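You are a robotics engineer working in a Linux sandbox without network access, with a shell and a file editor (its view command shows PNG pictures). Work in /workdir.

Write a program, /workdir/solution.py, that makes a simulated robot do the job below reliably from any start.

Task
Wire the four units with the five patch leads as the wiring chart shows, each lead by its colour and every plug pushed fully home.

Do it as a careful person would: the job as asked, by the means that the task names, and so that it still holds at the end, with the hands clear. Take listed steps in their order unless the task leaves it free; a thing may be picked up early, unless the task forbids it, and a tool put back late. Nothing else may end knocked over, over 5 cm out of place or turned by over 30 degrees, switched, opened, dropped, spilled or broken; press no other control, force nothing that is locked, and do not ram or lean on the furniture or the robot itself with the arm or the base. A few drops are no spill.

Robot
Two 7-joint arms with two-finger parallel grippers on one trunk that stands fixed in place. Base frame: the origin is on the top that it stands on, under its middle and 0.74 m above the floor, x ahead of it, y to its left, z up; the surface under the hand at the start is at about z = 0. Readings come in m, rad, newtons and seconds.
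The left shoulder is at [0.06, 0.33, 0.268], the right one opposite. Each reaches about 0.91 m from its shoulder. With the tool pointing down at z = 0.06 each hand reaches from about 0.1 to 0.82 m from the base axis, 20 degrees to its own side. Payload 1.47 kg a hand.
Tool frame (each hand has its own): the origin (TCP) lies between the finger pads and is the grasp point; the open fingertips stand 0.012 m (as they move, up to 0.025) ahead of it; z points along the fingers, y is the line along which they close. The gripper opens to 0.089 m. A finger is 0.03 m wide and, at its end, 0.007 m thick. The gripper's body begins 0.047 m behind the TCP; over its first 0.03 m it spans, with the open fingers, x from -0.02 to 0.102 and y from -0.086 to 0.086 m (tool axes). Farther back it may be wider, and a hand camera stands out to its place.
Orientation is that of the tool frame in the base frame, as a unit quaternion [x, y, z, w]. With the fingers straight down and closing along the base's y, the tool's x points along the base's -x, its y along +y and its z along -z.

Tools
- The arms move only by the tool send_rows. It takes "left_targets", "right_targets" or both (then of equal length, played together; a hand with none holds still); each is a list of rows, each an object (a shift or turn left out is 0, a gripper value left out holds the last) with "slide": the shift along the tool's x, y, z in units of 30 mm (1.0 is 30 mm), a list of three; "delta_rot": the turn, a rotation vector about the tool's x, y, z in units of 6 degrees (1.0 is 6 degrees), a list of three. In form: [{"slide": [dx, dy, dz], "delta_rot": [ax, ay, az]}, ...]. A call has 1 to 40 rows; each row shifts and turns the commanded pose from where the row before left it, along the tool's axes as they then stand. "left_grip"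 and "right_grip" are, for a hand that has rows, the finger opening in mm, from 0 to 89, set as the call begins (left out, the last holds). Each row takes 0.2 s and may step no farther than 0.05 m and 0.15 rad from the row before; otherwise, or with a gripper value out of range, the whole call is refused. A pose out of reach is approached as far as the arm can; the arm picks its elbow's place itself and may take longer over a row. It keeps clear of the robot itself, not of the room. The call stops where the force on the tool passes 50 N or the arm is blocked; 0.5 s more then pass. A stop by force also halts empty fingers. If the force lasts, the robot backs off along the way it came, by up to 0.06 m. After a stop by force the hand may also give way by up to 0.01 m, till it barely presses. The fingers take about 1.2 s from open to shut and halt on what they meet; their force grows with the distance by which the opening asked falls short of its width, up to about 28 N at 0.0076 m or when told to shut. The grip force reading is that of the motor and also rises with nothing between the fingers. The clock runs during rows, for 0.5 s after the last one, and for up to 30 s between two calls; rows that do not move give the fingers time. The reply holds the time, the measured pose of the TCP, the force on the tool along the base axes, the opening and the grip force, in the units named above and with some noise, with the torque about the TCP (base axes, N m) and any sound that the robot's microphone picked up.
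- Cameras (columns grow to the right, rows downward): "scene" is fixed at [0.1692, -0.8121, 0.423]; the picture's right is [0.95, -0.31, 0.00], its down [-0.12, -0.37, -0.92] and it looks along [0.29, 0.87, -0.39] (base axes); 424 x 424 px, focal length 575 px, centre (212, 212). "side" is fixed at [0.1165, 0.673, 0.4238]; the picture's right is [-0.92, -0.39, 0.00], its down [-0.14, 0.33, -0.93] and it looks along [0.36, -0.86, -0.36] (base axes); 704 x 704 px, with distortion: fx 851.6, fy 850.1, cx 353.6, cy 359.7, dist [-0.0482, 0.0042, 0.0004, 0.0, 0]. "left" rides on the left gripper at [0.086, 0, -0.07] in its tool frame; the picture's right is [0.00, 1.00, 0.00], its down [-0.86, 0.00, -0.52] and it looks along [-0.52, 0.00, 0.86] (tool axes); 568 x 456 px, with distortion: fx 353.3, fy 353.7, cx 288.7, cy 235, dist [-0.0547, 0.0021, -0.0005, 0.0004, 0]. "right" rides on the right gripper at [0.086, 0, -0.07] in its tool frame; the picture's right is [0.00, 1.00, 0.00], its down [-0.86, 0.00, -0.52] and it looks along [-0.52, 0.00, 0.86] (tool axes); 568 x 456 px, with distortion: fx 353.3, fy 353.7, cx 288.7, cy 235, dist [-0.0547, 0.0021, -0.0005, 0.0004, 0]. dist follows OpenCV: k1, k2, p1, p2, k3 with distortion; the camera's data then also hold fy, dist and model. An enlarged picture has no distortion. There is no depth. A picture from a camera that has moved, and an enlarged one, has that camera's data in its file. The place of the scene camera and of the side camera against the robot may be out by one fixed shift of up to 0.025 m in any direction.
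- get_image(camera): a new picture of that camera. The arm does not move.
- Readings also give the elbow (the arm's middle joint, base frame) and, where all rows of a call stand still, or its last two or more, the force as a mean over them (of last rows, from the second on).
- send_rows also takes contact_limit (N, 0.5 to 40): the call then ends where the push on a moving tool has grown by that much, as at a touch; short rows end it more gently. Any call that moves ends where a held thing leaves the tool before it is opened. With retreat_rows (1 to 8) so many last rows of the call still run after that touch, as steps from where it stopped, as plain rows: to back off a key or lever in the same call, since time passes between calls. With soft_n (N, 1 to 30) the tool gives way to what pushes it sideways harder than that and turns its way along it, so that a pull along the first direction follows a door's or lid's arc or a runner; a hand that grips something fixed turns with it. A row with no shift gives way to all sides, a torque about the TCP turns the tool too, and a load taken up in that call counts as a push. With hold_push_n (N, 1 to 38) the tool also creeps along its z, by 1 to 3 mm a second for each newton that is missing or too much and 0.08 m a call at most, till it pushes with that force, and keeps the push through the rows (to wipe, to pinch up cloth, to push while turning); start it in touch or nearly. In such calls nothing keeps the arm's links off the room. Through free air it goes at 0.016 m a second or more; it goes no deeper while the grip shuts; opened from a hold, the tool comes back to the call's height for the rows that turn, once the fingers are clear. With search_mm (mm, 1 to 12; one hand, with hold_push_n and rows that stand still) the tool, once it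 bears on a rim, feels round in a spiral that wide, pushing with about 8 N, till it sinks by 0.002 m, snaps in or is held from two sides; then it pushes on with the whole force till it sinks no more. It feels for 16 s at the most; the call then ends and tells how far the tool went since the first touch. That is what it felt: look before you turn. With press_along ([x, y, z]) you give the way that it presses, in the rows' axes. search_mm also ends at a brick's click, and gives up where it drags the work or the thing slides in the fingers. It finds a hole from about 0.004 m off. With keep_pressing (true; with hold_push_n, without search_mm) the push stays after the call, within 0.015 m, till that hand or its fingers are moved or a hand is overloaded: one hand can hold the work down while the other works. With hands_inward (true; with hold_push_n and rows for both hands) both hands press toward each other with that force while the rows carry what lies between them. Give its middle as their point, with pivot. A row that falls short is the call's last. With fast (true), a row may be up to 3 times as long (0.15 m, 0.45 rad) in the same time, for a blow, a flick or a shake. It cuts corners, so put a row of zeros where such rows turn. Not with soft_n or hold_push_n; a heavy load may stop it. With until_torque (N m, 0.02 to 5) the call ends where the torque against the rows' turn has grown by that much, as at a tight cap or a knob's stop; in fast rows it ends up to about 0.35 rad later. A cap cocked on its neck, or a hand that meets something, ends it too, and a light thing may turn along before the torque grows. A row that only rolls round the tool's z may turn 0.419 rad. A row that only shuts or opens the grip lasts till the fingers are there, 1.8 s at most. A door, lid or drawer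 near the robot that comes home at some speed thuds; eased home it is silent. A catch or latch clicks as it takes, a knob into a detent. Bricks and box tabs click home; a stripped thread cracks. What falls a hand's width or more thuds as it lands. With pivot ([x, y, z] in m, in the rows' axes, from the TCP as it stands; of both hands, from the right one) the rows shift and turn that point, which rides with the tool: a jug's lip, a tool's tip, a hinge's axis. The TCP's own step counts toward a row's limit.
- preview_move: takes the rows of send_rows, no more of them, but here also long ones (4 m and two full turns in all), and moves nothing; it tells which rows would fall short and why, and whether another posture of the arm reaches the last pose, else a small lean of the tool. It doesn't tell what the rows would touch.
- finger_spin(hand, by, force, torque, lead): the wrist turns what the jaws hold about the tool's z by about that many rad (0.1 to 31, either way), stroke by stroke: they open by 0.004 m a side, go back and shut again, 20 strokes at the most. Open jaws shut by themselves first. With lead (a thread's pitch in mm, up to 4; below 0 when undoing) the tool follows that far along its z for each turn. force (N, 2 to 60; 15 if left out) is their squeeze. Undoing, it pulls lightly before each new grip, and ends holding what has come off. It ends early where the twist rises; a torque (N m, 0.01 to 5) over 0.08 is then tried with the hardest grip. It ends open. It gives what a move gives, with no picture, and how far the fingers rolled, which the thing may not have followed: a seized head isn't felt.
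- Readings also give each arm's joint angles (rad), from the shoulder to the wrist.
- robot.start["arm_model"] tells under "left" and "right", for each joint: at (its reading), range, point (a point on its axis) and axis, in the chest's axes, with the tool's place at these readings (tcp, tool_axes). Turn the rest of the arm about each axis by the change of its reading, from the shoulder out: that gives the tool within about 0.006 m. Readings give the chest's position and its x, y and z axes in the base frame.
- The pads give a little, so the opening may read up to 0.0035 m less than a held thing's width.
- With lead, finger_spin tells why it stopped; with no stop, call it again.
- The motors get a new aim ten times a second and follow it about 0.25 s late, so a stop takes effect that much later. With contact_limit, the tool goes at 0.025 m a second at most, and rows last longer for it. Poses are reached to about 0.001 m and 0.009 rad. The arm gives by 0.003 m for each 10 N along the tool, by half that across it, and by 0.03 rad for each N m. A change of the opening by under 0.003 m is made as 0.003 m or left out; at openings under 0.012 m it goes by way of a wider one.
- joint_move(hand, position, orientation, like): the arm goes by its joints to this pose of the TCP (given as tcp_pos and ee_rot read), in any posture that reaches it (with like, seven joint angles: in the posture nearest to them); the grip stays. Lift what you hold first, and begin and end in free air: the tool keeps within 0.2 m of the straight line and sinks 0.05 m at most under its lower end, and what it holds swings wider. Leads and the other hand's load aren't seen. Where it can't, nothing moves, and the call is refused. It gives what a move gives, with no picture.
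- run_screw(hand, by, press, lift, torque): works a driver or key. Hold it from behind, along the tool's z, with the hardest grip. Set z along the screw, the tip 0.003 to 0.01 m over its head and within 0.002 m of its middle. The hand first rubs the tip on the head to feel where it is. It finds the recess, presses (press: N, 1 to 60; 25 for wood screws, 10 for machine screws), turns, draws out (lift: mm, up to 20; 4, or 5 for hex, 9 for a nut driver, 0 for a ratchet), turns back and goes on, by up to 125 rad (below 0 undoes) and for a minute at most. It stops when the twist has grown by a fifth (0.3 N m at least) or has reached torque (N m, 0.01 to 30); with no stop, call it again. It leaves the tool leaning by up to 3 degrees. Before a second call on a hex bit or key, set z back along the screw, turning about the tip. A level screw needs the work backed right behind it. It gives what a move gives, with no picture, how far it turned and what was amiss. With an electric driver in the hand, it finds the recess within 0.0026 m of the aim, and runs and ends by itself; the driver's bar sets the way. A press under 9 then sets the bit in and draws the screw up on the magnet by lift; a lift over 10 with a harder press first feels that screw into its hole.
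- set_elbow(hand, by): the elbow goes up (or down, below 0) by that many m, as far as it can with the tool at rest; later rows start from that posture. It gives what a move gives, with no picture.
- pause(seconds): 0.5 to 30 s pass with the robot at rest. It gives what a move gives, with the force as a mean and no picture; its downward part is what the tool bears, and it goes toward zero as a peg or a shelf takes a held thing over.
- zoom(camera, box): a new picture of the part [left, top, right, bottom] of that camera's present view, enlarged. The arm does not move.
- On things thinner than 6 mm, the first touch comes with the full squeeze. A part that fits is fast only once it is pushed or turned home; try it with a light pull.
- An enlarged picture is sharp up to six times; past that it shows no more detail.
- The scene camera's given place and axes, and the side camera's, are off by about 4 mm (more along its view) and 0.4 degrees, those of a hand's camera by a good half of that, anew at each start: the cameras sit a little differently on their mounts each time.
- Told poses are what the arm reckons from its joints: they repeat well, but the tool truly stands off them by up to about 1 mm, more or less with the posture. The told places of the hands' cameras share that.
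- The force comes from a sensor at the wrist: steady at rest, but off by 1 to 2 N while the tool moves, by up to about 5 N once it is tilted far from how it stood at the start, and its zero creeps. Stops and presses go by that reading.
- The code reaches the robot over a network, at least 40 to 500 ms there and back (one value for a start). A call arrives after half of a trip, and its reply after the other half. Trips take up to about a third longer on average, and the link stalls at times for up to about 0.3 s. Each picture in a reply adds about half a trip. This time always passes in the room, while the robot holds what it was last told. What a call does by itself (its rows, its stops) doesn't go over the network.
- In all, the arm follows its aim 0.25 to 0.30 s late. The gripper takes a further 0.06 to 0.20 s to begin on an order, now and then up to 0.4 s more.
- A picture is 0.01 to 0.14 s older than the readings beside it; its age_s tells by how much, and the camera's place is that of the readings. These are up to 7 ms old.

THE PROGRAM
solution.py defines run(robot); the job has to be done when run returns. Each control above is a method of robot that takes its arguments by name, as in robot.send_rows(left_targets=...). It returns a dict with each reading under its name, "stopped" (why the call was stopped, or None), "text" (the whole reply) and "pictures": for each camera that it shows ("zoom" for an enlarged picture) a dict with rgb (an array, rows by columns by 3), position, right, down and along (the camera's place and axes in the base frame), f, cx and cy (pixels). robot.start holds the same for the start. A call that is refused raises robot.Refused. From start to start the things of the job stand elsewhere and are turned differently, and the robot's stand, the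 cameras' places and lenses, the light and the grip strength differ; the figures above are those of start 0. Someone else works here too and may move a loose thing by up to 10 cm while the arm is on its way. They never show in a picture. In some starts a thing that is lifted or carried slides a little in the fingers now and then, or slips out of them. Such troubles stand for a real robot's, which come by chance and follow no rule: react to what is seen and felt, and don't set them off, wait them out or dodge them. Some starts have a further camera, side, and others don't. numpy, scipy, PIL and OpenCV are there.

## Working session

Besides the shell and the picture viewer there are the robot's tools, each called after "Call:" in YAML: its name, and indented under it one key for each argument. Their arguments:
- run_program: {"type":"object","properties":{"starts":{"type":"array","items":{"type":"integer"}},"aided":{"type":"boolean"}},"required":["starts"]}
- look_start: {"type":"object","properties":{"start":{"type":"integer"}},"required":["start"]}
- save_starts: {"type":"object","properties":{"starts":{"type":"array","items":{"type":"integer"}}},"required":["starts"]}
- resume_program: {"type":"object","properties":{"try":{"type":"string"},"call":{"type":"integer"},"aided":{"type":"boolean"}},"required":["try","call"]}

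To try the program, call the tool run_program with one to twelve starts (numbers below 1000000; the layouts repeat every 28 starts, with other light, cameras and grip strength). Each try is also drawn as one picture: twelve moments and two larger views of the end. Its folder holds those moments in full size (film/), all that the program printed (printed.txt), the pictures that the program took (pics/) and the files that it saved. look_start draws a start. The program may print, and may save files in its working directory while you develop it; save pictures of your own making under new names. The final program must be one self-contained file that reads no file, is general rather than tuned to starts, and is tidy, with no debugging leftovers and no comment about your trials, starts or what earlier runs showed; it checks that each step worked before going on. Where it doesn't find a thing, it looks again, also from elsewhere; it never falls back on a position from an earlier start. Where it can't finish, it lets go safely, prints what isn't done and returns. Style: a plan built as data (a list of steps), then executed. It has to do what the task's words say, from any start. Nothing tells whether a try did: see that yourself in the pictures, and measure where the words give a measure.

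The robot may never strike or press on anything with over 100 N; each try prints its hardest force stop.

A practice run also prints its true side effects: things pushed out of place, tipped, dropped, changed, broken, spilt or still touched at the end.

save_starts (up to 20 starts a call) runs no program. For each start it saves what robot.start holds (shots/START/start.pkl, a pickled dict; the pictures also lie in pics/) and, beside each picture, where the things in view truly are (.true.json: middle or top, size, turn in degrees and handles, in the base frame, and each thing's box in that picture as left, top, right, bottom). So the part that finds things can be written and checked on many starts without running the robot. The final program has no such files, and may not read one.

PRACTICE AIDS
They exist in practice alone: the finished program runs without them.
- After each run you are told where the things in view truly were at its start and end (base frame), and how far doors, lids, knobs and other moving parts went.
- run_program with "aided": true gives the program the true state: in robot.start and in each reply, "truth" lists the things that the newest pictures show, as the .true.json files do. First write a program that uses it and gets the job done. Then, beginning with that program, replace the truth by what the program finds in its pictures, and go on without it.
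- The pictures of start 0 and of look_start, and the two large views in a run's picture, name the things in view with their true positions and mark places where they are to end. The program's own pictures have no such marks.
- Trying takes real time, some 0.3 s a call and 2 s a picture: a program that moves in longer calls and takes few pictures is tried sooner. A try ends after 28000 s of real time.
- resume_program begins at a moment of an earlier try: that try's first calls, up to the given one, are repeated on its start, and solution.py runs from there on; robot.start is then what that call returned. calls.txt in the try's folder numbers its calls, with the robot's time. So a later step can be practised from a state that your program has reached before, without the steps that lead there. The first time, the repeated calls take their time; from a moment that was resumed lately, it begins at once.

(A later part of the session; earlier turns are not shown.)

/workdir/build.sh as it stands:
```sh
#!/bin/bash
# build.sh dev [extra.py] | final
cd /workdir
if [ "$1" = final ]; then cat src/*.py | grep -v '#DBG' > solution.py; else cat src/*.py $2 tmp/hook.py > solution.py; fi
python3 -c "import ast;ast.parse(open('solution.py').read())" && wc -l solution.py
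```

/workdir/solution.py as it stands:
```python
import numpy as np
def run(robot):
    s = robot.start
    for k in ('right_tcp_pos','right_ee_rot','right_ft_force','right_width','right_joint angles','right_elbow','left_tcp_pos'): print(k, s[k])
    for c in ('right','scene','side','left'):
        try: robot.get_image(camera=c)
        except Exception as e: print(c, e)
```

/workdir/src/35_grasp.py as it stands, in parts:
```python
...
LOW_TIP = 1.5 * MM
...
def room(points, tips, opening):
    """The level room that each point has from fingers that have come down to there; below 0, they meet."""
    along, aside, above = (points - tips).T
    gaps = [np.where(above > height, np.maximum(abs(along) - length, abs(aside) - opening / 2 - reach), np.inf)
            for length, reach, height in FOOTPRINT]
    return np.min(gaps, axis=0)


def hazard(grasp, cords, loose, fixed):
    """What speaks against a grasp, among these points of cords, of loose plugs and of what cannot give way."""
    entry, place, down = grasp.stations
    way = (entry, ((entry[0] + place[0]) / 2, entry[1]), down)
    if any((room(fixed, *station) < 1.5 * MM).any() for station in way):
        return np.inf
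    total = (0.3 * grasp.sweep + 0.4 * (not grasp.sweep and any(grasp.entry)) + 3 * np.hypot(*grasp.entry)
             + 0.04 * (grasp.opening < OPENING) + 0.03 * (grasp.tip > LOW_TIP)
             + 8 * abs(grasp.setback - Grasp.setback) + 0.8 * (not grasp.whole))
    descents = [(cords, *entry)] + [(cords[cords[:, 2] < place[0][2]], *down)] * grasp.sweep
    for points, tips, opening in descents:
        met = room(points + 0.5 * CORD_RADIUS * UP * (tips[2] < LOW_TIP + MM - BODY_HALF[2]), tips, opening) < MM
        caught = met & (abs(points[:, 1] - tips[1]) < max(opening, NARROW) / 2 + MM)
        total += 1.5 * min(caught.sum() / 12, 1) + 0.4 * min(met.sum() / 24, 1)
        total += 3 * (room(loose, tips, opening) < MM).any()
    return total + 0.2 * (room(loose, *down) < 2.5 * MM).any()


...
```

```bash
cd /workdir; python3 - <<'E'
p='src/35_grasp.py'; s=open(p).read()
s=s.replace("room(points + 0.5 * CORD_RADIUS * UP * (tips[2] < LOW_TIP + MM - BODY_HALF[2]), tips, opening) < MM","room(points, tips, opening) < MM")
open(p,'w').write(s)
E
./build.sh dev; python3 -m pyflakes solution.py 2>/dev/null | head
```

```text
1438 solution.py
```

Call:
run_program:
  starts: [1,3,12,17]

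```text
start 1: the program ran to its end; ended at 627 s after 297 calls; force stops 0; side effects: none; picture: runs/014_start1/film.png
truly, at the start (base frame, m): orange patch lead middle [0.303, 0.066, 0.003]; orange patch plug middle [0.414, 0.109, 0.007], turned -85.0 degrees; orange patch plug middle [0.42, 0.044, 0.007], turned -84.0 degrees; green patch lead middle [0.306, -0.158, 0.004]; green patch plug middle [0.419, -0.122, 0.007], turned -89.0 degrees; green patch plug middle [0.42, -0.188, 0.007], turned -89.0 degrees; yellow patch lead middle [0.389, 0.222, 0.005]; yellow patch plug middle [0.476, 0.288, 0.007], turned -57.0 degrees; yellow patch plug middle [0.512, 0.233, 0.007], turned -57.0 degrees; blue patch lead middle [0.211, -0.178, 0.003]; blue patch plug middle [0.329, -0.165, 0.007], turned -100.0 degrees; blue patch plug middle [0.318, -0.23, 0.007], turned -100.0 degrees; red patch lead middle [0.226, 0.055, 0.004]; red patch plug middle [0.35, 0.048, 0.007], turned -105.0 degrees; red patch plug middle [0.319, -0.007, 0.007], turned -104.0 degrees; small parts carton middle [0.575, 0.258, 0.045], turned -88.0 degrees
truly, at the end (base frame, m): orange patch lead middle [0.338, 0.137, 0.019]; orange patch plug middle [0.45, 0.178, 0.036], turned -90.0 degrees; orange patch plug middle [0.45, 0.108, 0.036], turned -90.0 degrees; green patch lead middle [0.35, -0.014, 0.029]; green patch plug middle [0.45, 0.064, 0.036], turned -90.0 degrees; green patch plug middle [0.45, -0.044, 0.036], turned -90.0 degrees; yellow patch lead middle [0.353, -0.073, 0.022]; yellow patch plug middle [0.45, 0.02, 0.036], turned -90.0 degrees; yellow patch plug middle [0.451, -0.196, 0.036], turned -90.0 degrees; blue patch lead middle [0.342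, -0.164, 0.017]; blue patch plug middle [0.45, -0.088, 0.036], turned -90.0 degrees; blue patch plug middle [0.451, -0.24, 0.036], turned -90.0 degrees; red patch lead middle [0.344, -0.198, 0.017]; red patch plug middle [0.45, -0.132, 0.036], turned -90.0 degrees; red patch plug middle [0.45, -0.284, 0.036], turned -90.0 degrees; brass thumb nut middle [0.297, 0.379, 0.009], turned -90.0 degrees
[296]   socket 9 [ 0.4  0.4 -0.3] [1.0, 1.0, 0.54]
[297] real 622 cpu 21 pictures 100

start 3: the program ran to its end; ended at 777 s after 367 calls; force stops 0; side effects: none; picture: runs/014_start3/film.png
truly, at the start (base frame, m): orange patch lead middle [0.269, 0.114, 0.004]; orange patch plug middle [0.387, 0.089, 0.007], turned -117.0 degrees; orange patch plug middle [0.354, 0.032, 0.007], turned -118.0 degrees; green patch lead middle [0.241, -0.146, 0.008]; green patch plug middle [0.343, -0.17, 0.008], turned -120.0 degrees; green patch plug middle [0.353, -0.19, 0.007], turned -100.0 degrees; yellow patch lead middle [0.26, 0.167, 0.004]; yellow patch plug middle [0.373, 0.205, 0.007], turned -89.0 degrees; yellow patch plug middle [0.374, 0.138, 0.007], turned -88.0 degrees; blue patch lead middle [0.145, -0.189, 0.004]; blue patch plug middle [0.255, -0.133, 0.007], turned -78.0 degrees; blue patch plug middle [0.262, -0.224, 0.007], turned -92.0 degrees; red patch lead middle [0.246, -0.083, 0.003]; red patch plug middle [0.345, -0.018, 0.007], turned -72.0 degrees; red patch plug middle [0.365, -0.08, 0.007], turned -74.0 degrees; wiring chart middle [0.647, -0.05, 0.148], turned -90.0 degrees
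truly, at the end (base frame, m): orange patch lead middle [0.376, 0.111, 0.029]; orange patch plug middle [0.449, 0.178, 0.036], turned -89.0 degrees; orange patch plug middle [0.45, 0.108, 0.036], turned -89.0 degrees; green patch lead middle [0.385, -0.051, 0.03]; green patch plug middle [0.45, 0.064, 0.036], turned -89.0 degrees; green patch plug middle [0.45, -0.044, 0.036], turned -89.0 degrees; yellow patch lead middle [0.357, -0.067, 0.023]; yellow patch plug middle [0.45, -0.195, 0.036], turned 89.0 degrees; yellow patch plug middle [0.45, 0.02, 0.036], turned 89.0 degrees; blue patch lead middle [0.342, -0.162, 0.017]; blue patch plug middle [0.45, -0.088, 0.036], turned -90.0 degrees; blue patch plug middle [0.45, -0.24, 0.036], turned -90.0 degrees; red patch lead middle [0.341, -0.205, 0.018]; red patch plug middle [0.45, -0.132, 0.036], turned -90.0 degrees; red patch plug middle [0.448, -0.284, 0.036], turned -90.0 degrees; brass thumb nut middle [0.297, 0.379, 0.009], turned -90.0 degrees
[366]   socket 9 [-1.1  0.3 -0.9] [1.0, 1.0, 0.68]
[367] real 702 cpu 26 pictures 120

start 12: the program ran to its end; ended at 560 s after 265 calls; force stops 0; side effects: none; picture: runs/014_start12/film.png
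truly, at the start (base frame, m): orange patch lead middle [0.3, 0.114, 0.004]; orange patch plug middle [0.433, 0.106, 0.007], turned -105.0 degrees; orange patch plug middle [0.373, 0.029, 0.007], turned -113.0 degrees; green patch lead middle [0.29, -0.162, 0.004]; green patch plug middle [0.402, -0.12, 0.007], turned -82.0 degrees; green patch plug middle [0.406, -0.176, 0.007], turned -82.0 degrees; yellow patch lead middle [0.322, 0.246, 0.003]; yellow patch plug middle [0.439, 0.227, 0.007], turned -116.0 degrees; yellow patch plug middle [0.411, 0.167, 0.007], turned -116.0 degrees; blue patch lead middle [0.32, -0.242, 0.003]; blue patch plug middle [0.438, -0.262, 0.007], turned -115.0 degrees; blue patch plug middle [0.408, -0.322, 0.007], turned -117.0 degrees; red patch lead middle [0.233, 0.051, 0.003]; red patch plug middle [0.35, 0.069, 0.007], turned -102.0 degrees; red patch plug middle [0.342, 0.0, 0.007], turned -98.0 degrees; wiring chart middle [0.647, -0.05, 0.148], turned -90.0 degrees
truly, at the end (base frame, m): orange patch lead middle [0.342, 0.159, 0.015]; orange patch plug middle [0.45, 0.178, 0.036], turned -90.0 degrees; orange patch plug middle [0.45, 0.108, 0.036], turned -90.0 degrees; green patch lead middle [0.34, 0.001, 0.018]; green patch plug middle [0.45, 0.064, 0.036], turned -90.0 degrees; green patch plug middle [0.45, -0.044, 0.036], turned -90.0 degrees; yellow patch lead middle [0.35, -0.085, 0.022]; yellow patch plug middle [0.45, 0.02, 0.036], turned -90.0 degrees; yellow patch plug middle [0.45, -0.196, 0.036], turned -90.0 degrees; blue patch lead middle [0.341, -0.164, 0.018]; blue patch plug middle [0.449, -0.088, 0.036], turned -90.0 degrees; blue patch plug middle [0.45, -0.24, 0.036], turned -90.0 degrees;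 red patch lead middle [0.343, -0.203, 0.017]; red patch plug middle [0.45, -0.132, 0.036], turned -90.0 degrees; red patch plug middle [0.451, -0.284, 0.036], turned -90.0 degrees; brass thumb nut middle [0.297, 0.379, 0.009], turned -90.0 degrees
[264]   socket 9 [ 0.1 -0.1 -0.2] [0.95, 0.95, 0.52]
[265] real 545 cpu 18 pictures 88

start 17: the program ran to its end; ended at 778 s after 337 calls; force stops 0; side effects: none; picture: runs/014_start17/film.png
truly, at the start (base frame, m): orange patch lead middle [0.251, 0.0, 0.004]; orange patch plug middle [0.369, 0.019, 0.007], turned -94.0 degrees; orange patch plug middle [0.359, -0.048, 0.007], turned -98.0 degrees; green patch lead middle [0.251, -0.128, 0.003]; green patch plug middle [0.37, -0.125, 0.007], turned -105.0 degrees; green patch plug middle [0.353, -0.189, 0.007], turned -105.0 degrees; yellow patch lead middle [0.349, 0.32, 0.003]; yellow patch plug middle [0.47, 0.3, 0.007], turned -124.0 degrees; yellow patch plug middle [0.434, 0.245, 0.007], turned -124.0 degrees; blue patch lead middle [0.318, -0.4, 0.002]; blue patch plug middle [0.398, -0.313, 0.007], turned -59.0 degrees; blue patch plug middle [0.432, -0.369, 0.007], turned -59.0 degrees; red patch lead middle [0.276, -0.05, 0.003]; red patch plug middle [0.39, -0.017, 0.007], turned -90.0 degrees; red patch plug middle [0.391, -0.083, 0.007], turned -90.0 degrees; small parts carton middle [0.575, 0.258, 0.045], turned -88.0 degrees
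truly, at the end (base frame, m): orange patch lead middle [0.337, 0.143, 0.018]; orange patch plug middle [0.449, 0.178, 0.036], turned -90.0 degrees; orange patch plug middle [0.45, 0.108, 0.036], turned -90.0 degrees; green patch lead middle [0.339, 0.01, 0.018]; green patch plug middle [0.45, 0.064, 0.036], turned -90.0 degrees; green patch plug middle [0.45, -0.044, 0.036], turned -90.0 degrees; yellow patch lead middle [0.35, -0.093, 0.021]; yellow patch plug middle [0.45, 0.02, 0.036], turned -90.0 degrees; yellow patch plug middle [0.449, -0.196, 0.036], turned -90.0 degrees; blue patch lead middle [0.342, -0.163, 0.019]; blue patch plug middle [0.45, -0.088, 0.036], turned -90.0 degrees; blue patch plug middle [0.45, -0.24, 0.036], turned -90.0 degrees; red patch lead middle [0.342, -0.206, 0.017]; red patch plug middle [0.45, -0.132, 0.036], turned -90.0 degrees; red patch plug middle [0.45, -0.284, 0.036], turned -90.0 degrees; brass thumb nut middle [0.297, 0.379, 0.009], turned -90.0 degrees
[336]   socket 9 [ 0.5  0.5 -0.4] [1.0, 1.0, 0.54]
[337] real 691 cpu 21 pictures 111
```

```bash
cd /workdir; ls; ls runs | tail -20; cat build.sh; wc -l src/*; cat tmp/show.sh
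```

```text
base.py
build.sh
pics
runs
shots
solution.py
src
start0
tmp
003_start0
004_start0
005_start0
006_start0
007_start0
008_start0
009_start0
010_start0
011_start0
012_start1
012_start12
012_start17
012_start3
013_start1
014_start1
014_start12
014_start17
014_start3
#!/bin/bash
# build.sh dev [extra.py] | final
cd /workdir
if [ "$1" = final ]; then cat src/*.py | grep -v '#DBG' > solution.py; else cat src/*.py $2 tmp/hook.py > solution.py; fi
python3 -c "import ast;ast.parse(open('solution.py').read())" && wc -l solution.py
  290 src/10_vision.py
  321 src/20_find.py
  143 src/30_arms.py
  102 src/35_grasp.py
  498 src/40_job.py
   47 src/90_main.py
 1401 total
#!/bin/bash
# show.sh run from to
sed -e 's/np.float64(\([^)]*\))/\1/g' runs/$1/log.txt | awk -F'[][]' -v a=$2 -v b=$3 '$2>=a && $2<=b' | grep -v -E '^\[[0-9]+\] (  entered|  pushed 19.*snap|  gap -|aim|  shut 14.0|  socket|touch|cord holds|mounts|== (calib|find|read))' | cut -c1-${4:-230}
```

```bash
cd /workdir; cat src/40_job.py src/90_main.py
```

```text
# ---------------------------------------------------------------- the job

HOVER_HEIGHT = 0.085
CARRY_HEIGHT = 0.11
STAND_OFF = 9 * MM
DRAW_LENGTH = 0.11

# Rounds of looks over the bench: the height, how far before the units, and how far to the left of their middle.
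SURVEYS = ((0.22, (0.10, 0.25), (-0.22, 0.02, 0.26)),
           (0.20, (0.16,), (0.28, 0.10, -0.08, -0.26)),
           (0.14, (0.05, 0.24), (-0.30, -0.15, 0, 0.15, 0.30)))


@dataclass
class Step:
    """The name of one of Job's steps, and the hand, colour or socket that it is for."""
    action: str
    subject: object = None
    allowed: int = 3
    vital: bool = False
    tries: int = 0
    failed: Counter = field(default_factory=Counter)


def plug_in_step(colour):
    return Step("plug_in", colour, allowed=9)


class Job:
    """What is known of the bench, and the steps that work on it. A step returns the steps that it needs next."""

    def __init__(self, robot):
        self.arms = Arms(robot)
        self.rack = None
        self.wiring = ()
        self.seated = set()
        self.loose = {colour: [] for colour in COLOURS}
        self.views = []

    def sockets(self, colour):
        return [socket for socket, wanted in enumerate(self.wiring) if wanted == colour]

    def empty(self, colour):
        return [socket for socket in self.sockets(colour) if socket not in self.seated]

    def far_apart(self, colour, other):
        """Whether two leads, once plugged in, would be too short to stay hooked round each other."""
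        ours, theirs = (self.rack.sockets[self.sockets(each), 1] for each in (colour, other))
        return max(ours.min() - theirs.max(), theirs.min() - ours.max()) > 0.4 * CORD_LENGTH

    def best_hand(self, *poses):
        """The hand that stands over all these poses most easily, or None; the working hand is favoured."""
        strains = {hand: max(strain(hand, pose.p, pose.yaw) for pose in poses) for hand in SIDE}
        able = [hand for hand in SIDE if strains[hand] <= 1]
        return min(able, key=lambda hand: strains[hand] - 0.12 * (hand == self.arms.hand), default=None)

    def nearest_hand(self, place):
        if abs(place[1]) > 0.12:
            return "left" if place[1] > 0 else "right"
        return self.best_hand(level_pose(place, 0)) or self.arms.hand

    # ------------------------------------------------------------ looking

    def look(self, with_seated=False):
        """A view without the units and, unless asked for, without the seated plugs."""
        view = self.arms.look()
        view.hide(self.rack.solid())
        for socket in () if with_seated else self.seated:
            for shape in (BODY, BOOT):
                view.hide(self.rack.seat(socket).apply(shape * 1.2))
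        return view

    def look_down(self, place, height=0.125, grip=OPENING, with_seated=False):
        """Look down on a place from as near to it as the arm and the chart allow."""
        shoulder = SHOULDER[self.arms.hand] * [1, 1, 0]
        way = np.array([min(place[0] + 0.03, self.rack.sockets[:, 0].min() + 0.02), place[1], 0]) - shoulder
        tcp = shoulder + unit(way) * np.clip(np.linalg.norm(way), REACH[0] + 0.02, REACH[1] - 0.045) + height * UP
        self.arms.fly(tool_pose(tcp, tilt=-15 * DEG), grip=grip)
        return self.look(with_seated)

    def look_closely(self, place):
        """Two views of a place, from its left and from its right."""
        asides = (0.06, -0.06) if self.arms.pose.p[1] > place[1] else (-0.06, 0.06)
        return [self.look_down(place + [0, aside, 0]) for aside in asides]

    def note_plugs(self, views):
        """Update the loose plugs from these views; those that lie outside them are kept."""
        self.views = views
        for colour, known in self.loose.items():
            if not self.empty(colour):
                known.clear()
                continue
            found = find_plugs(views, colour, self.rack)
            bare = [view.only(colour) for view in views]
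            unseen = [plug for plug in known if share(bare, plug.apply(ON_BODY), COLOURS.index(colour), 1) > 0.6
                      and all(apart(plug.p, other.p) > 0.012 for other in found)]
            self.loose[colour] = (found + unseen)[:len(self.empty(colour))]
        print('loose', ' '.join(c[0] + ''.join(f'({p.p[0] * 1000:.0f} {p.p[1] * 1000:.0f} {p.p[2] * 1000:.0f} {p.yaw / DEG:.0f})' for p in ps) for c, ps in self.loose.items() if ps))  #DBG

    def survey(self, colours, rounds):
        """Look over the whole bench, and again from elsewhere while plugs of these colours are missing."""
        middle = self.rack.sockets.mean(0)
        for height, backs, asides in rounds:
            views = []
            for aside, back in itertools.product(asides, backs):
                place = middle + [-back, aside, 0]
                self.arms.use(self.nearest_hand(place))
                views.append(self.look_down(place, height, 0.089))
            self.note_plugs(views)
            if all(len(self.loose[colour]) == len(self.empty(colour)) for colour in colours):
                return

    def scout(self, colour):
        """Look closely at the plug to move next, and at the other one if that then seems the better.
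        Returns the plug and its socket, or None."""
        places, views, searched = [], [], False
        while len(places) < 4:
            if len(self.loose[colour]) < len(self.empty(colour)) and not searched:
                self.survey([colour], SURVEYS[1:])
                places, views, searched = [], [], True
            if not self.loose[colour]:
                return None
            plug, socket = self.choose(colour)
            if any(apart(plug.p, place) < 0.045 for place in places):
                return plug, socket
            self.arms.use(self.best_hand(plug, self.rack.seat(socket)) or self.nearest_hand(plug.p))
            places.append(plug.p)
            views += self.look_closely(plug.p)
            self.note_plugs(views)
        return None

    # ------------------------------------------------------------ choosing

    def lead_order(self):
        """The order that takes the leads from the top down and lays the fewest cords on loose plugs."""
        def cost(first, later):
            loop = cord_path(*map(self.rack.seat, self.sockets(first)))
            weight = 4 if self.far_apart(first, later) else 1
            total = 1.5 * weight * any(lies_over(view, later, first) for view in self.views)
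            for plug in self.loose[later]:
                inside = within(loop, plug.p)
                total += np.exp(-(inside / 0.025) ** 2) * (1 + (self.rack.depth(plug.p) > -0.05))
                total += 0.2 * weight * (inside > 0)
            return total

        costs = {pair: cost(*pair) for pair in itertools.permutations(COLOURS, 2)}
        order = min(itertools.permutations(COLOURS),
                    key=lambda order: sum(costs[pair] for pair in itertools.combinations(order, 2)))
        print('order', ' '.join(order), ' '.join(f'{a[0]}{b[0]}={costs[a, b]:.1f}' for a, b in itertools.combinations(order, 2) if costs[a, b] > 0.1), 'over', [a[0] + b[0] for a, b in costs if any(lies_over(view, a, b) for view in self.views)])  #DBG
        return order

    def too_far(self, colour, plug, socket):
        """Whether taking this plug to that socket would drag the lead's other plug along."""
        return any(apart(other.p, self.rack.seat(socket).p) > CORD_LENGTH + 0.015
                   for other in self.loose[colour] if other is not plug)

    def choose(self, colour):
        """The plug to move next and its socket. It must not cross the other plug, or the cord would twist."""
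        plugs, sockets = sorted(self.loose[colour], key=lambda plug: -plug.p[1]), self.empty(colour)
        if len(plugs) == 1:
            return plugs[0], max(sockets, key=lambda socket: apart(self.rack.sockets[socket], plugs[0].p))
        margins = (self.rack.sockets[sockets[0], 1] - plugs[1].p[1], plugs[0].p[1] - self.rack.sockets[sockets[1], 1])
        plug, socket, _ = max(zip(plugs, sockets, margins), key=lambda move: (
            move[2] > 0.03 and not self.too_far(colour, *move[:2]), move[2]))
        return plug, socket

    def ensnared(self, colour):
        """Whether a loose plug lies in the loop of a seated lead that it must not be hooked round."""
        return any(enclosed(self.views, plug.p, other) for plug in self.loose[colour] for other in COLOURS
                   if not self.empty(other) and self.far_apart(colour, other))

    def best_grasp(self, colour, plug, failed):
        """The grasp with the least hazard, shunning manners that have failed; None if the fingers have no room."""
        plugs = [(name, each) for name, known in self.loose.items() for each in known]
        cords, labels = cords_near(self.views, plug.level(), plugs)
        own = (labels == COLOURS.index(colour)) & (abs(cords[:, 1]) < BODY_HALF[1])
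        units = self.rack.solid(200)
        solids = ([each.apply(PLUG_MARKS) for _, each in plugs if apart(each.p, plug.p) > 8 * MM],
                  [self.rack.seat(socket).apply(PLUG_MARKS) for socket in self.seated] + [units[units[:, 2] > 0]])
        loose, fixed = (plug.level().inverse().apply(np.vstack([np.empty((0, 3)), *points])) for points in solids)
        fixed = fixed[apart(fixed, 0) < 0.1]
        costs = {grasp: hazard(grasp, cords[~own], loose, fixed) + 0.7 * failed[grasp.manner] for grasp in all_grasps()}
        best = min(costs, key=costs.get)
        print('  grasp', [round(x * 1000, 1) for x in (best.setback, best.opening, best.tip)], 'entry', [round(x * 1000) for x in map(float, best.entry)], 'sweep' * best.sweep, f'{costs[best]:.2f} plain {costs[Grasp()]:.2f}')  #DBG
        return best if np.isfinite(costs[best]) else None

    # ------------------------------------------------------------ handling

    def hover(self, colour, plug, freedom):
        """Go above a plug and look at it once more. Returns its pose."""
        self.arms.fly(tool_pose(plug.p, plug.yaw).at_height(HOVER_HEIGHT), grip=OPENING)
        view = self.look()
        self.views.append(view)
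        again, agreement = fit_plug([view.only(colour)], colour, plug, freedom * [1, 1, 0.1, 0.1, 0.1, 0.5])
        print('take', colour, (plug.p * 1000).round(1), f'{plug.yaw / DEG:.0f} pitch {plug.R[2, 0] / DEG:.0f} again', ((plug.inverse() @ again).p * 1000).round(1), f'{agreement:.2f}')  #DBG
        if apart(again.p, plug.p) > 4 * MM or (agreement < 0.35 and share(
                [view.only(colour)], plug.apply(ON_BODY), COLOURS.index(colour), 1) < 0.8):
            raise Trouble(f"the {colour} plug is no longer where it was seen")
        if again.p[2] < BODY_HALF[2] + 2 * MM and abs(again.R[2, 0]) < 6 * DEG:
            return level_pose(view.back_project(view.project(again.p), BODY_HALF[2])[0], again.yaw)
        return again

    def take(self, colour, plug, grasp):
        """Close the fingers on a plug's body. Returns the plug's pose in the tool frame."""
        arms = self.arms
        entry, place, down = (tool_at(plug, tips) for tips, _ in grasp.stations)
        gently = dict(stride=5 * MM, rest=1, contact_limit=5)
        stopped = arms.move(entry.at_height(HOVER_HEIGHT - 5 * MM), entry, place, grip=grasp.stations[0][1], **gently)
        if grasp.sweep and not stopped:
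            arms.grip(grasp.opening)
            stopped = arms.move(down, **gently)
        if stopped:
            raise Trouble(f"the fingers meet something at the {colour} plug")
        before = arms.force
        excess = arms.grip(0) - 2 * BODY_HALF[1]
        print('  shut', round(arms.width * 1000, 1), (arms.force - before).round(1))  #DBG
        if not -1.5 * MM < excess < 0.35 * MM:
            arms.grip(OPENING)
            raise Trouble(f"the fingers shut to {excess / MM:+.1f} mm of the {colour} plug's width")
        held = arms.pose.inverse() @ plug
        return Pose(held.p * [1, 0, 1], TOOL_ON_PLUG @ turn("y", arms.pose.tilt - np.arcsin(plug.R[2, 0])))

    def carry(self, *way):
        """Move what is held, gently, and stop if its cord catches."""
        before = self.arms.width
        stopped = self.arms.move(*way, stride=0.02, rest=2, contact_limit=5)
        if self.arms.width < 0.7 * before:
            raise Trouble("the plug slipped out of the fingers")
        if stopped:
            raise Trouble("the lead caught on something")

    def lift(self):
        """The way up from the table: backward first, out from under things and away from the units."""
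        here = self.arms.pose
        back = here.shifted(-20 * MM * heading(here.yaw))
        up = back.at_height(CARRY_HEIGHT)
        return (here.shifted(6 * MM * UP), back.shifted(12 * MM * UP), up,
                up.shifted(-max(0, self.rack.depth(up.p) + 0.04) * heading(self.rack.yaw)))

    def lay_down(self, colour, held, near):
        """Lay the held plug on a free spot near this place."""
        arms = self.arms
        self.carry(arms.pose.at_height(CARRY_HEIGHT), tool_pose(near).at_height(CARRY_HEIGHT))
        view = self.look()
        spots = near * [1, 1, 0] + grid(np.arange(-0.04, 0.031, 0.01), np.arange(-0.03, 0.031, 0.01), [BODY_HALF[2]])
        around = grid(np.linspace(-0.03, 0.03, 25), np.linspace(-0.024, 0.024, 21), [0])
        taken = [label for label in range(PLAIN) if label != COLOURS.index(colour)]
        cost = share([view], spots[:, None] + around, taken, unseen=1) + 0.5 * apart(spots, near)
        cost += [strain(arms.hand, spot) > 1 for spot in spots]
        cost += sum(apart(spots, other.p) < 0.04 for other in self.loose[colour])
        spot = level_pose(spots[cost.argmin()], 0)
        print('lay down at', (spot.p * 1000).round(), f'{cost.min():.3f}')  #DBG
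        goal = tool_at(spot, [held.p[0], 0, -BODY_HALF[2]])
        self.carry(goal.at_height(CARRY_HEIGHT - 0.01))
        arms.move(goal, stride=5 * MM, contact_limit=3)
        arms.grip(OPENING)
        self.loose[colour].append(spot)

    def resting_place(self, colour, plug, socket, grasp):
        """Where this plug must be laid down on its way to that socket, or None if it can go straight there."""
        seat = self.rack.seat(socket)
        face = self.rack.sockets[:, 0].mean()
        if self.too_far(colour, plug, socket):
            other = self.rack.sockets[sum(self.sockets(colour)) - socket, 1]
            return np.array([face - 0.23, other + 0.07 * np.sign(seat.p[1] - other), 0])
        if strain(self.arms.hand, seat.p, seat.yaw) > 1:
            return np.array([face - 0.23, np.clip(seat.p[1], -0.08, 0.08), 0])
        if not grasp.whole:
            return np.array([min(plug.p[0] - 0.05, face - 0.1), plug.p[1], 0])
        return None

    # ------------------------------------------------------------ plugging in

    def aim(self, colour, socket, held):
        """From one look at the held plug and its socket: the plug's pose in the tool frame, and its seat."""
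        view = self.arms.look_between_fingers()
        held = view.tool.inverse() @ measure_held(view, colour, view.tool @ held)
        ring, score = best_ring(view, self.rack.sockets[socket], 5 * MM)
        seat = self.rack.seat(socket)
        print('aim', (held.p * 1000).round(1), 'pitch', round(held.R[2, 0] / DEG, 1), 'ring', ((ring - self.rack.sockets[socket]) * 1000).round(1), round(score, 2))  #DBG
        if score > 0.08:
            seat = seat.shifted(ring - self.rack.sockets[socket])
        return held, seat

    def ease(self, zero):
        """Give way till the hand neither pushes nor pulls the plug."""
        for _ in range(4):
            load = self.arms.force - zero
            if np.linalg.norm(load) < 3:
                return
            self.arms.slide(load * 0.3 * MM, rest=1)

    def push_home(self, colour, held, seat, zero):
        """Push the held plug, whose pin is in the hole, till its body meets the unit."""
        arms = self.arms
        inward = seat.R[:, 0]
        for push in (19, 25, 31):
            left = (seat.p - (arms.pose @ held).p) @ inward
            arms.slide((max(left, 0) + push * 0.6 * MM) * inward, stride=1.5 * MM,
                       contact_limit=max(2.0, push + (arms.force - zero) @ inward))
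            print('  pushed', push, 'left', round(left * 1000, 1), '->', round((seat.p - (arms.pose @ held).p) @ inward * 1000, 1), (arms.force - zero).round(1), arms.reply.get('heard'), (arms.reply['stopped'] or '')[:18])  #DBG
            self.ease(zero)
            view = arms.look_between_fingers()
            plug = measure_held(view, colour, view.tool @ held)
            held = view.tool.inverse() @ plug
            print('  gap', round((seat.p - plug.p) @ inward * 1000, 1), (held.p * 1000).round(1), 'pitch', round(held.R[2, 0] / DEG, 1), (arms.force - zero).round(1))  #DBG
            if (seat.p - plug.p) @ inward < 1.4 * MM:
                return
        raise Trouble(f"the {colour} plug does not go home")

    def insert(self, colour, socket, held):
        """Bring the held plug's pin into the socket and push it home."""
        arms = self.arms
        held, seat = self.aim(colour, socket, held)
        home = seat @ held.inverse()
        fronts = home.apply(grid([-FINGER_HALF], [0], (SHUT_TIP, -5 * MM)))
        if abs(home.tilt) > 12 * DEG or self.rack.depth(fronts).max() > -0.5 * MM:
            raise Trouble(f"the {colour} plug has shifted too far in the fingers")
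        inward = seat.R[:, 0]
        self.carry(home.shifted(-(PIN_LENGTH + 4 * MM) * inward))
        zero = arms.force
        arms.move(home.shifted(-(PIN_LENGTH - 5.5 * MM) * inward), stride=1.5 * MM, contact_limit=7)
        depth = PIN_LENGTH - (home.p - arms.pose.p) @ inward
        print('  entered', round(depth * 1000, 1), ((arms.pose.p - home.p) * 1000).round(1), (arms.force - zero).round(1), (arms.reply['stopped'] or '')[:18])  #DBG
        if depth < 3 * MM:
            arms.follow([], rest=3, hold_push_n=12, search_mm=5, press_along=(arms.pose.R.T @ inward).tolist())
            depth = PIN_LENGTH - (home.p - arms.pose.p) @ inward
            print('  searched', round(depth * 1000, 1), ((arms.pose.p - home.p) * 1000).round(1), (arms.force - zero).round(1), arms.reply['stopped'], arms.reply.get('heard'))  #DBG
            self.ease(zero)
        if depth < 3 * MM:
            raise Trouble(f"the {colour} plug's pin does not find the hole")
        self.push_home(colour, held, seat, zero)

    def let_go(self):
        """Set down whatever the working hand still holds, and lift the hand gently."""
        arms = self.arms
        if arms.hand is None:
            return
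        if arms.reading("finger_force") > 10 and arms.width > 2 * MM:
            arms.move(arms.pose.at_height(SHUT_TIP + LOW_TIP), stride=5 * MM, contact_limit=3)
            arms.grip(OPENING)
        if arms.pose.p[2] < SAFE_HEIGHT - MM:
            arms.move(arms.pose.at_height(SAFE_HEIGHT), contact_limit=8)

    # ------------------------------------------------------------ the steps

    def calibrate(self, step):
        self.arms.calibrate(step.subject)

    def find_units(self, step):
        views = []
        for x, shift in ((0.35, 0.0), (0.30, 0.05), (0.38, -0.05)):
            for hand, ys in (("left", (0.19, 0.07)), ("right", (-0.30, -0.19, -0.07))):
                self.arms.use(hand)
                for y in ys:
                    self.arms.fly(tool_pose([x, y + shift, 0.13], tilt=22 * DEG), grip=0.089)
                    views.append(self.arms.look())
            self.rack = find_rack(views, 2 * len(COLOURS)) or find_rack(views[-5:], 2 * len(COLOURS))
            if self.rack:
                print('mounts', {h: ((m - CAMERA_MOUNT) * 1000).round(1) for h, m in self.arms.mounts.items()})  #DBG
                print('rack', (self.rack.sockets[[0, -1], 0] * 1000).round(1), (self.rack.sockets[:, 1] * 1000).round(1))  #DBG
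                return
        raise Trouble("the row of sockets is not found")

    def read_chart(self, step):
        middle = self.rack.sockets.mean(0)
        for hand, back, aside, tilt in (("right", 0.08, 0, 50), ("right", 0.13, -0.03, 55), ("left", 0.11, 0.05, 55)):
            self.arms.use(hand)
            self.arms.fly(tool_pose([middle[0] - back, middle[1] + aside, 0.25], tilt=tilt * DEG), grip=0.089)
            self.wiring = chart_colours(self.arms.look())
            if self.wiring:
                return
        raise Trouble("the chart cannot be read")

    def find_leads(self, step):
        """Find the loose plugs, and plan a step for each."""
        self.survey(COLOURS, SURVEYS)
        return [plug_in_step(colour) for colour in self.lead_order() for _ in self.sockets(colour)]

    def plug_in(self, step):
        """Get one more plug of this colour home, or at least to a better place."""
        colour, arms = step.subject, self.arms
        if not self.empty(colour):
            return []
        draw_first = [Step("draw_back", colour, allowed=1), step]
        move = self.scout(colour)
        if move is None or (step.tries <= 2 and self.ensnared(colour)):
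            return draw_first
        plug, socket = move
        seat = self.rack.seat(socket)
        hand = self.best_hand(plug, seat) or self.best_hand(plug)
        if hand is None or self.rack.depth(plug.p) > 0.02 or step.failed.total() >= 3:
            step.failed.clear()
            return draw_first
        arms.use(hand)
        pose = self.hover(colour, plug, LYING)
        grasp = self.best_grasp(colour, pose, step.failed)
        if grasp is None:
            return draw_first
        step.failed[grasp.manner] += 1
        held = self.take(colour, pose, grasp)
        resting_place = self.resting_place(colour, plug, socket, grasp)
        self.loose[colour].remove(plug)
        if resting_place is not None:
            self.carry(*self.lift())
            self.lay_down(colour, held, resting_place)
            step.failed.clear()
            return [step]
        inward = seat.R[:, 0]
        ready = tool_pose(seat.p, seat.yaw)
        ready = ready.shifted(-ready.R @ held.p - (PIN_LENGTH + STAND_OFF) * inward)
        self.carry(*self.lift(), ready.at_height(CARRY_HEIGHT), ready)
        step.failed.clear()
        try:
            self.insert(colour, socket, held)
        except Trouble:
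            arms.slide(-max(0, (arms.pose.p - ready.p) @ inward + 5 * MM) * inward)
            if arms.width > 2 * MM:
                self.lay_down(colour, held, seat.p - 0.11 * inward)
            raise
        arms.grip(OPENING)
        self.seated.add(socket)
        return []

    def draw_back(self, step):
        """Hook the shut fingers into the rearmost bend of a lead, and draw the lead out toward the free middle."""
        colour, arms = step.subject, self.arms
        near = np.mean([plug.p for plug in self.loose[colour]] or self.rack.sockets[self.sockets(colour)], axis=0)
        arms.use(self.nearest_hand(near))
        view = self.look_down(near - [0.17, 0, 0], 0.2, 0.089)
        bend = rearmost_bend(view, colour, near)
        if bend is None:
            raise Trouble(f"the {colour} cord is not seen")
        spots = bend + grid(np.arange(22, 51, 4), np.arange(-12, 13, 4), [0]) * MM
        blade = grid(np.arange(-17, 18, 2), np.arange(-9, 10, 2), [0]) * MM
        spot = spots[np.argmin(share([view], spots[:, None] + blade, range(PLAIN), 1) + 0.3 * apart(spots, bend))]
        back = np.clip(spot[0] - 0.12, 0, DRAW_LENGTH)
        inward = np.sign(self.rack.sockets[self.sockets(colour), 1].mean() - spot[1])
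        shift = np.array([-back, inward * max(np.sqrt(DRAW_LENGTH ** 2 - back ** 2), abs(spot[1]) - 0.15), 0])
        hand = self.best_hand(level_pose(spot, 0), level_pose(spot + shift, 0))
        print('draw', colour, (bend * 1000).round(), (spot * 1000).round(), (shift * 1000).round(), hand)  #DBG
        if hand is None:
            raise Trouble(f"the bend of the {colour} cord is out of reach")
        arms.use(hand)
        goal = tool_pose(spot)
        arms.fly(goal.at_height(SHUT_TIP + 0.03), grip=0)
        arms.move(goal.at_height(SHUT_TIP + 6 * MM), stride=5 * MM, contact_limit=4)
        arms.move(goal.at_height(SHUT_TIP - 4 * MM), stride=1.5 * MM, contact_limit=3)
        print('  touch', (arms.pose.p * 1000).round(1), arms.force)  #DBG
        if arms.pose.p[2] > SHUT_TIP + 2 * MM:
            raise Trouble(f"the fingers meet something in the bend of the {colour} cord")
        arms.slide(1.2 * MM * UP)
        start = arms.pose
        arms.move(start.shifted(shift), stride=0.01, contact_limit=4)
        print('  drawn', ((arms.pose.p - start.p) * 1000).round(1), arms.force)  #DBG
        drawn = arms.pose.p - start.p
        arms.move(arms.pose.shifted(-8 * MM * unit(shift) + 3 * MM * UP), arms.pose.at_height(0.06), contact_limit=6)
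        self.loose[colour] = [plug.shifted(0.8 * drawn) for plug in self.loose[colour]]

    def find_seated(self, views, socket):
        """The plug that sits in this socket, home or not; or None."""
        seat = self.rack.seat(socket)
        views = sorted(views, key=lambda view: apart(view.p, seat.p))[:2]
        fits = [fit_plug(views, self.wiring[socket], seat.nudged([-out, 0, 0, 0, 0, 0]), SEATED)
                for out in (0, 5 * MM, 10 * MM)]
        plug, agreement = max(fits, key=lambda fit: fit[1])
        print('  socket', socket, ((seat.inverse() @ plug).p * 1000).round(1), [round(f[1], 2) for f in fits])  #DBG
        return plug if agreement > 0.45 else None

    def press_home(self, step):
        """Push a plug that has crept out of its socket home again."""
        socket, plug = step.subject
        seat = self.rack.seat(socket)
        self.arms.use(self.nearest_hand(seat.p))
        zero = self.arms.force
        held = self.take(self.wiring[socket], self.hover(self.wiring[socket], plug, SEATED), Grasp())
        try:
            self.ease(zero)
            self.push_home(self.wiring[socket], held, seat, zero)
        finally:
            self.arms.grip(OPENING)
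        self.seated.add(socket)

    def check(self, step):
        """Look along the row; plan the steps for what is not home, and then another look."""
        places = np.linspace(self.rack.sockets[0] + [-0.02, 0.03, 0], self.rack.sockets[-1] + [-0.02, -0.03, 0], 6)
        views = []
        for place in places if self.arms.hand == "left" else places[::-1]:
            self.arms.use(self.nearest_hand(place))
            views.append(self.look_down(place, with_seated=True))
        plugs = {socket: plug for socket in range(len(self.wiring)) if (plug := self.find_seated(views, socket))}
        gaps = {socket: -BODY_HALF[0] - self.rack.depth(plug.p) for socket, plug in plugs.items()}
        self.seated = {socket for socket, gap in gaps.items() if gap < 2.5 * MM}
        steps = [Step("press_home", (socket, plug)) for socket, plug in plugs.items() if socket not in self.seated]
        steps += [plug_in_step(colour) for socket, colour in enumerate(self.wiring) if socket not in plugs]
        return steps + [step] if steps and step.tries < step.allowed else []


# ---------------------------------------------------------------- the plan

MOST_STEPS = 70


def make_plan():
    return [Step("calibrate", "right", vital=True),
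            Step("calibrate", "left", vital=True),
            Step("find_units", vital=True),
            Step("read_chart", vital=True),
            Step("find_leads", vital=True),
            Step("check", allowed=4)]


def execute(job, plan):
    """Work through the steps. One that fails is tried again; only a vital one that keeps failing ends the job."""
    steps = deque(plan)
    done = 0
    while steps and done < MOST_STEPS:
        step = steps.popleft()
        if step.tries == step.allowed:
            if step.vital:
                return
            continue
        step.tries += 1
        done += 1
        print('==', step.action, step.subject if isinstance(step.subject, str) else '', step.tries, job.arms.reply['time_s'])  #DBG
        try:
            steps.extendleft(reversed(getattr(job, step.action)(step) or []))
        except Trouble as trouble:
            print(f"{step.action}: {trouble}")
            job.let_go()
            steps.appendleft(step)


def run(robot):
    job = Job(robot)
    execute(job, make_plan())
    job.let_go()
    job.arms.park()
    if not job.wiring:
        print("Not done: no lead is plugged in.")
    for socket, colour in enumerate(job.wiring):
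        if socket not in job.seated:
            print(f"Not done: the {colour} plug in socket {socket + 1} from the left.")
```

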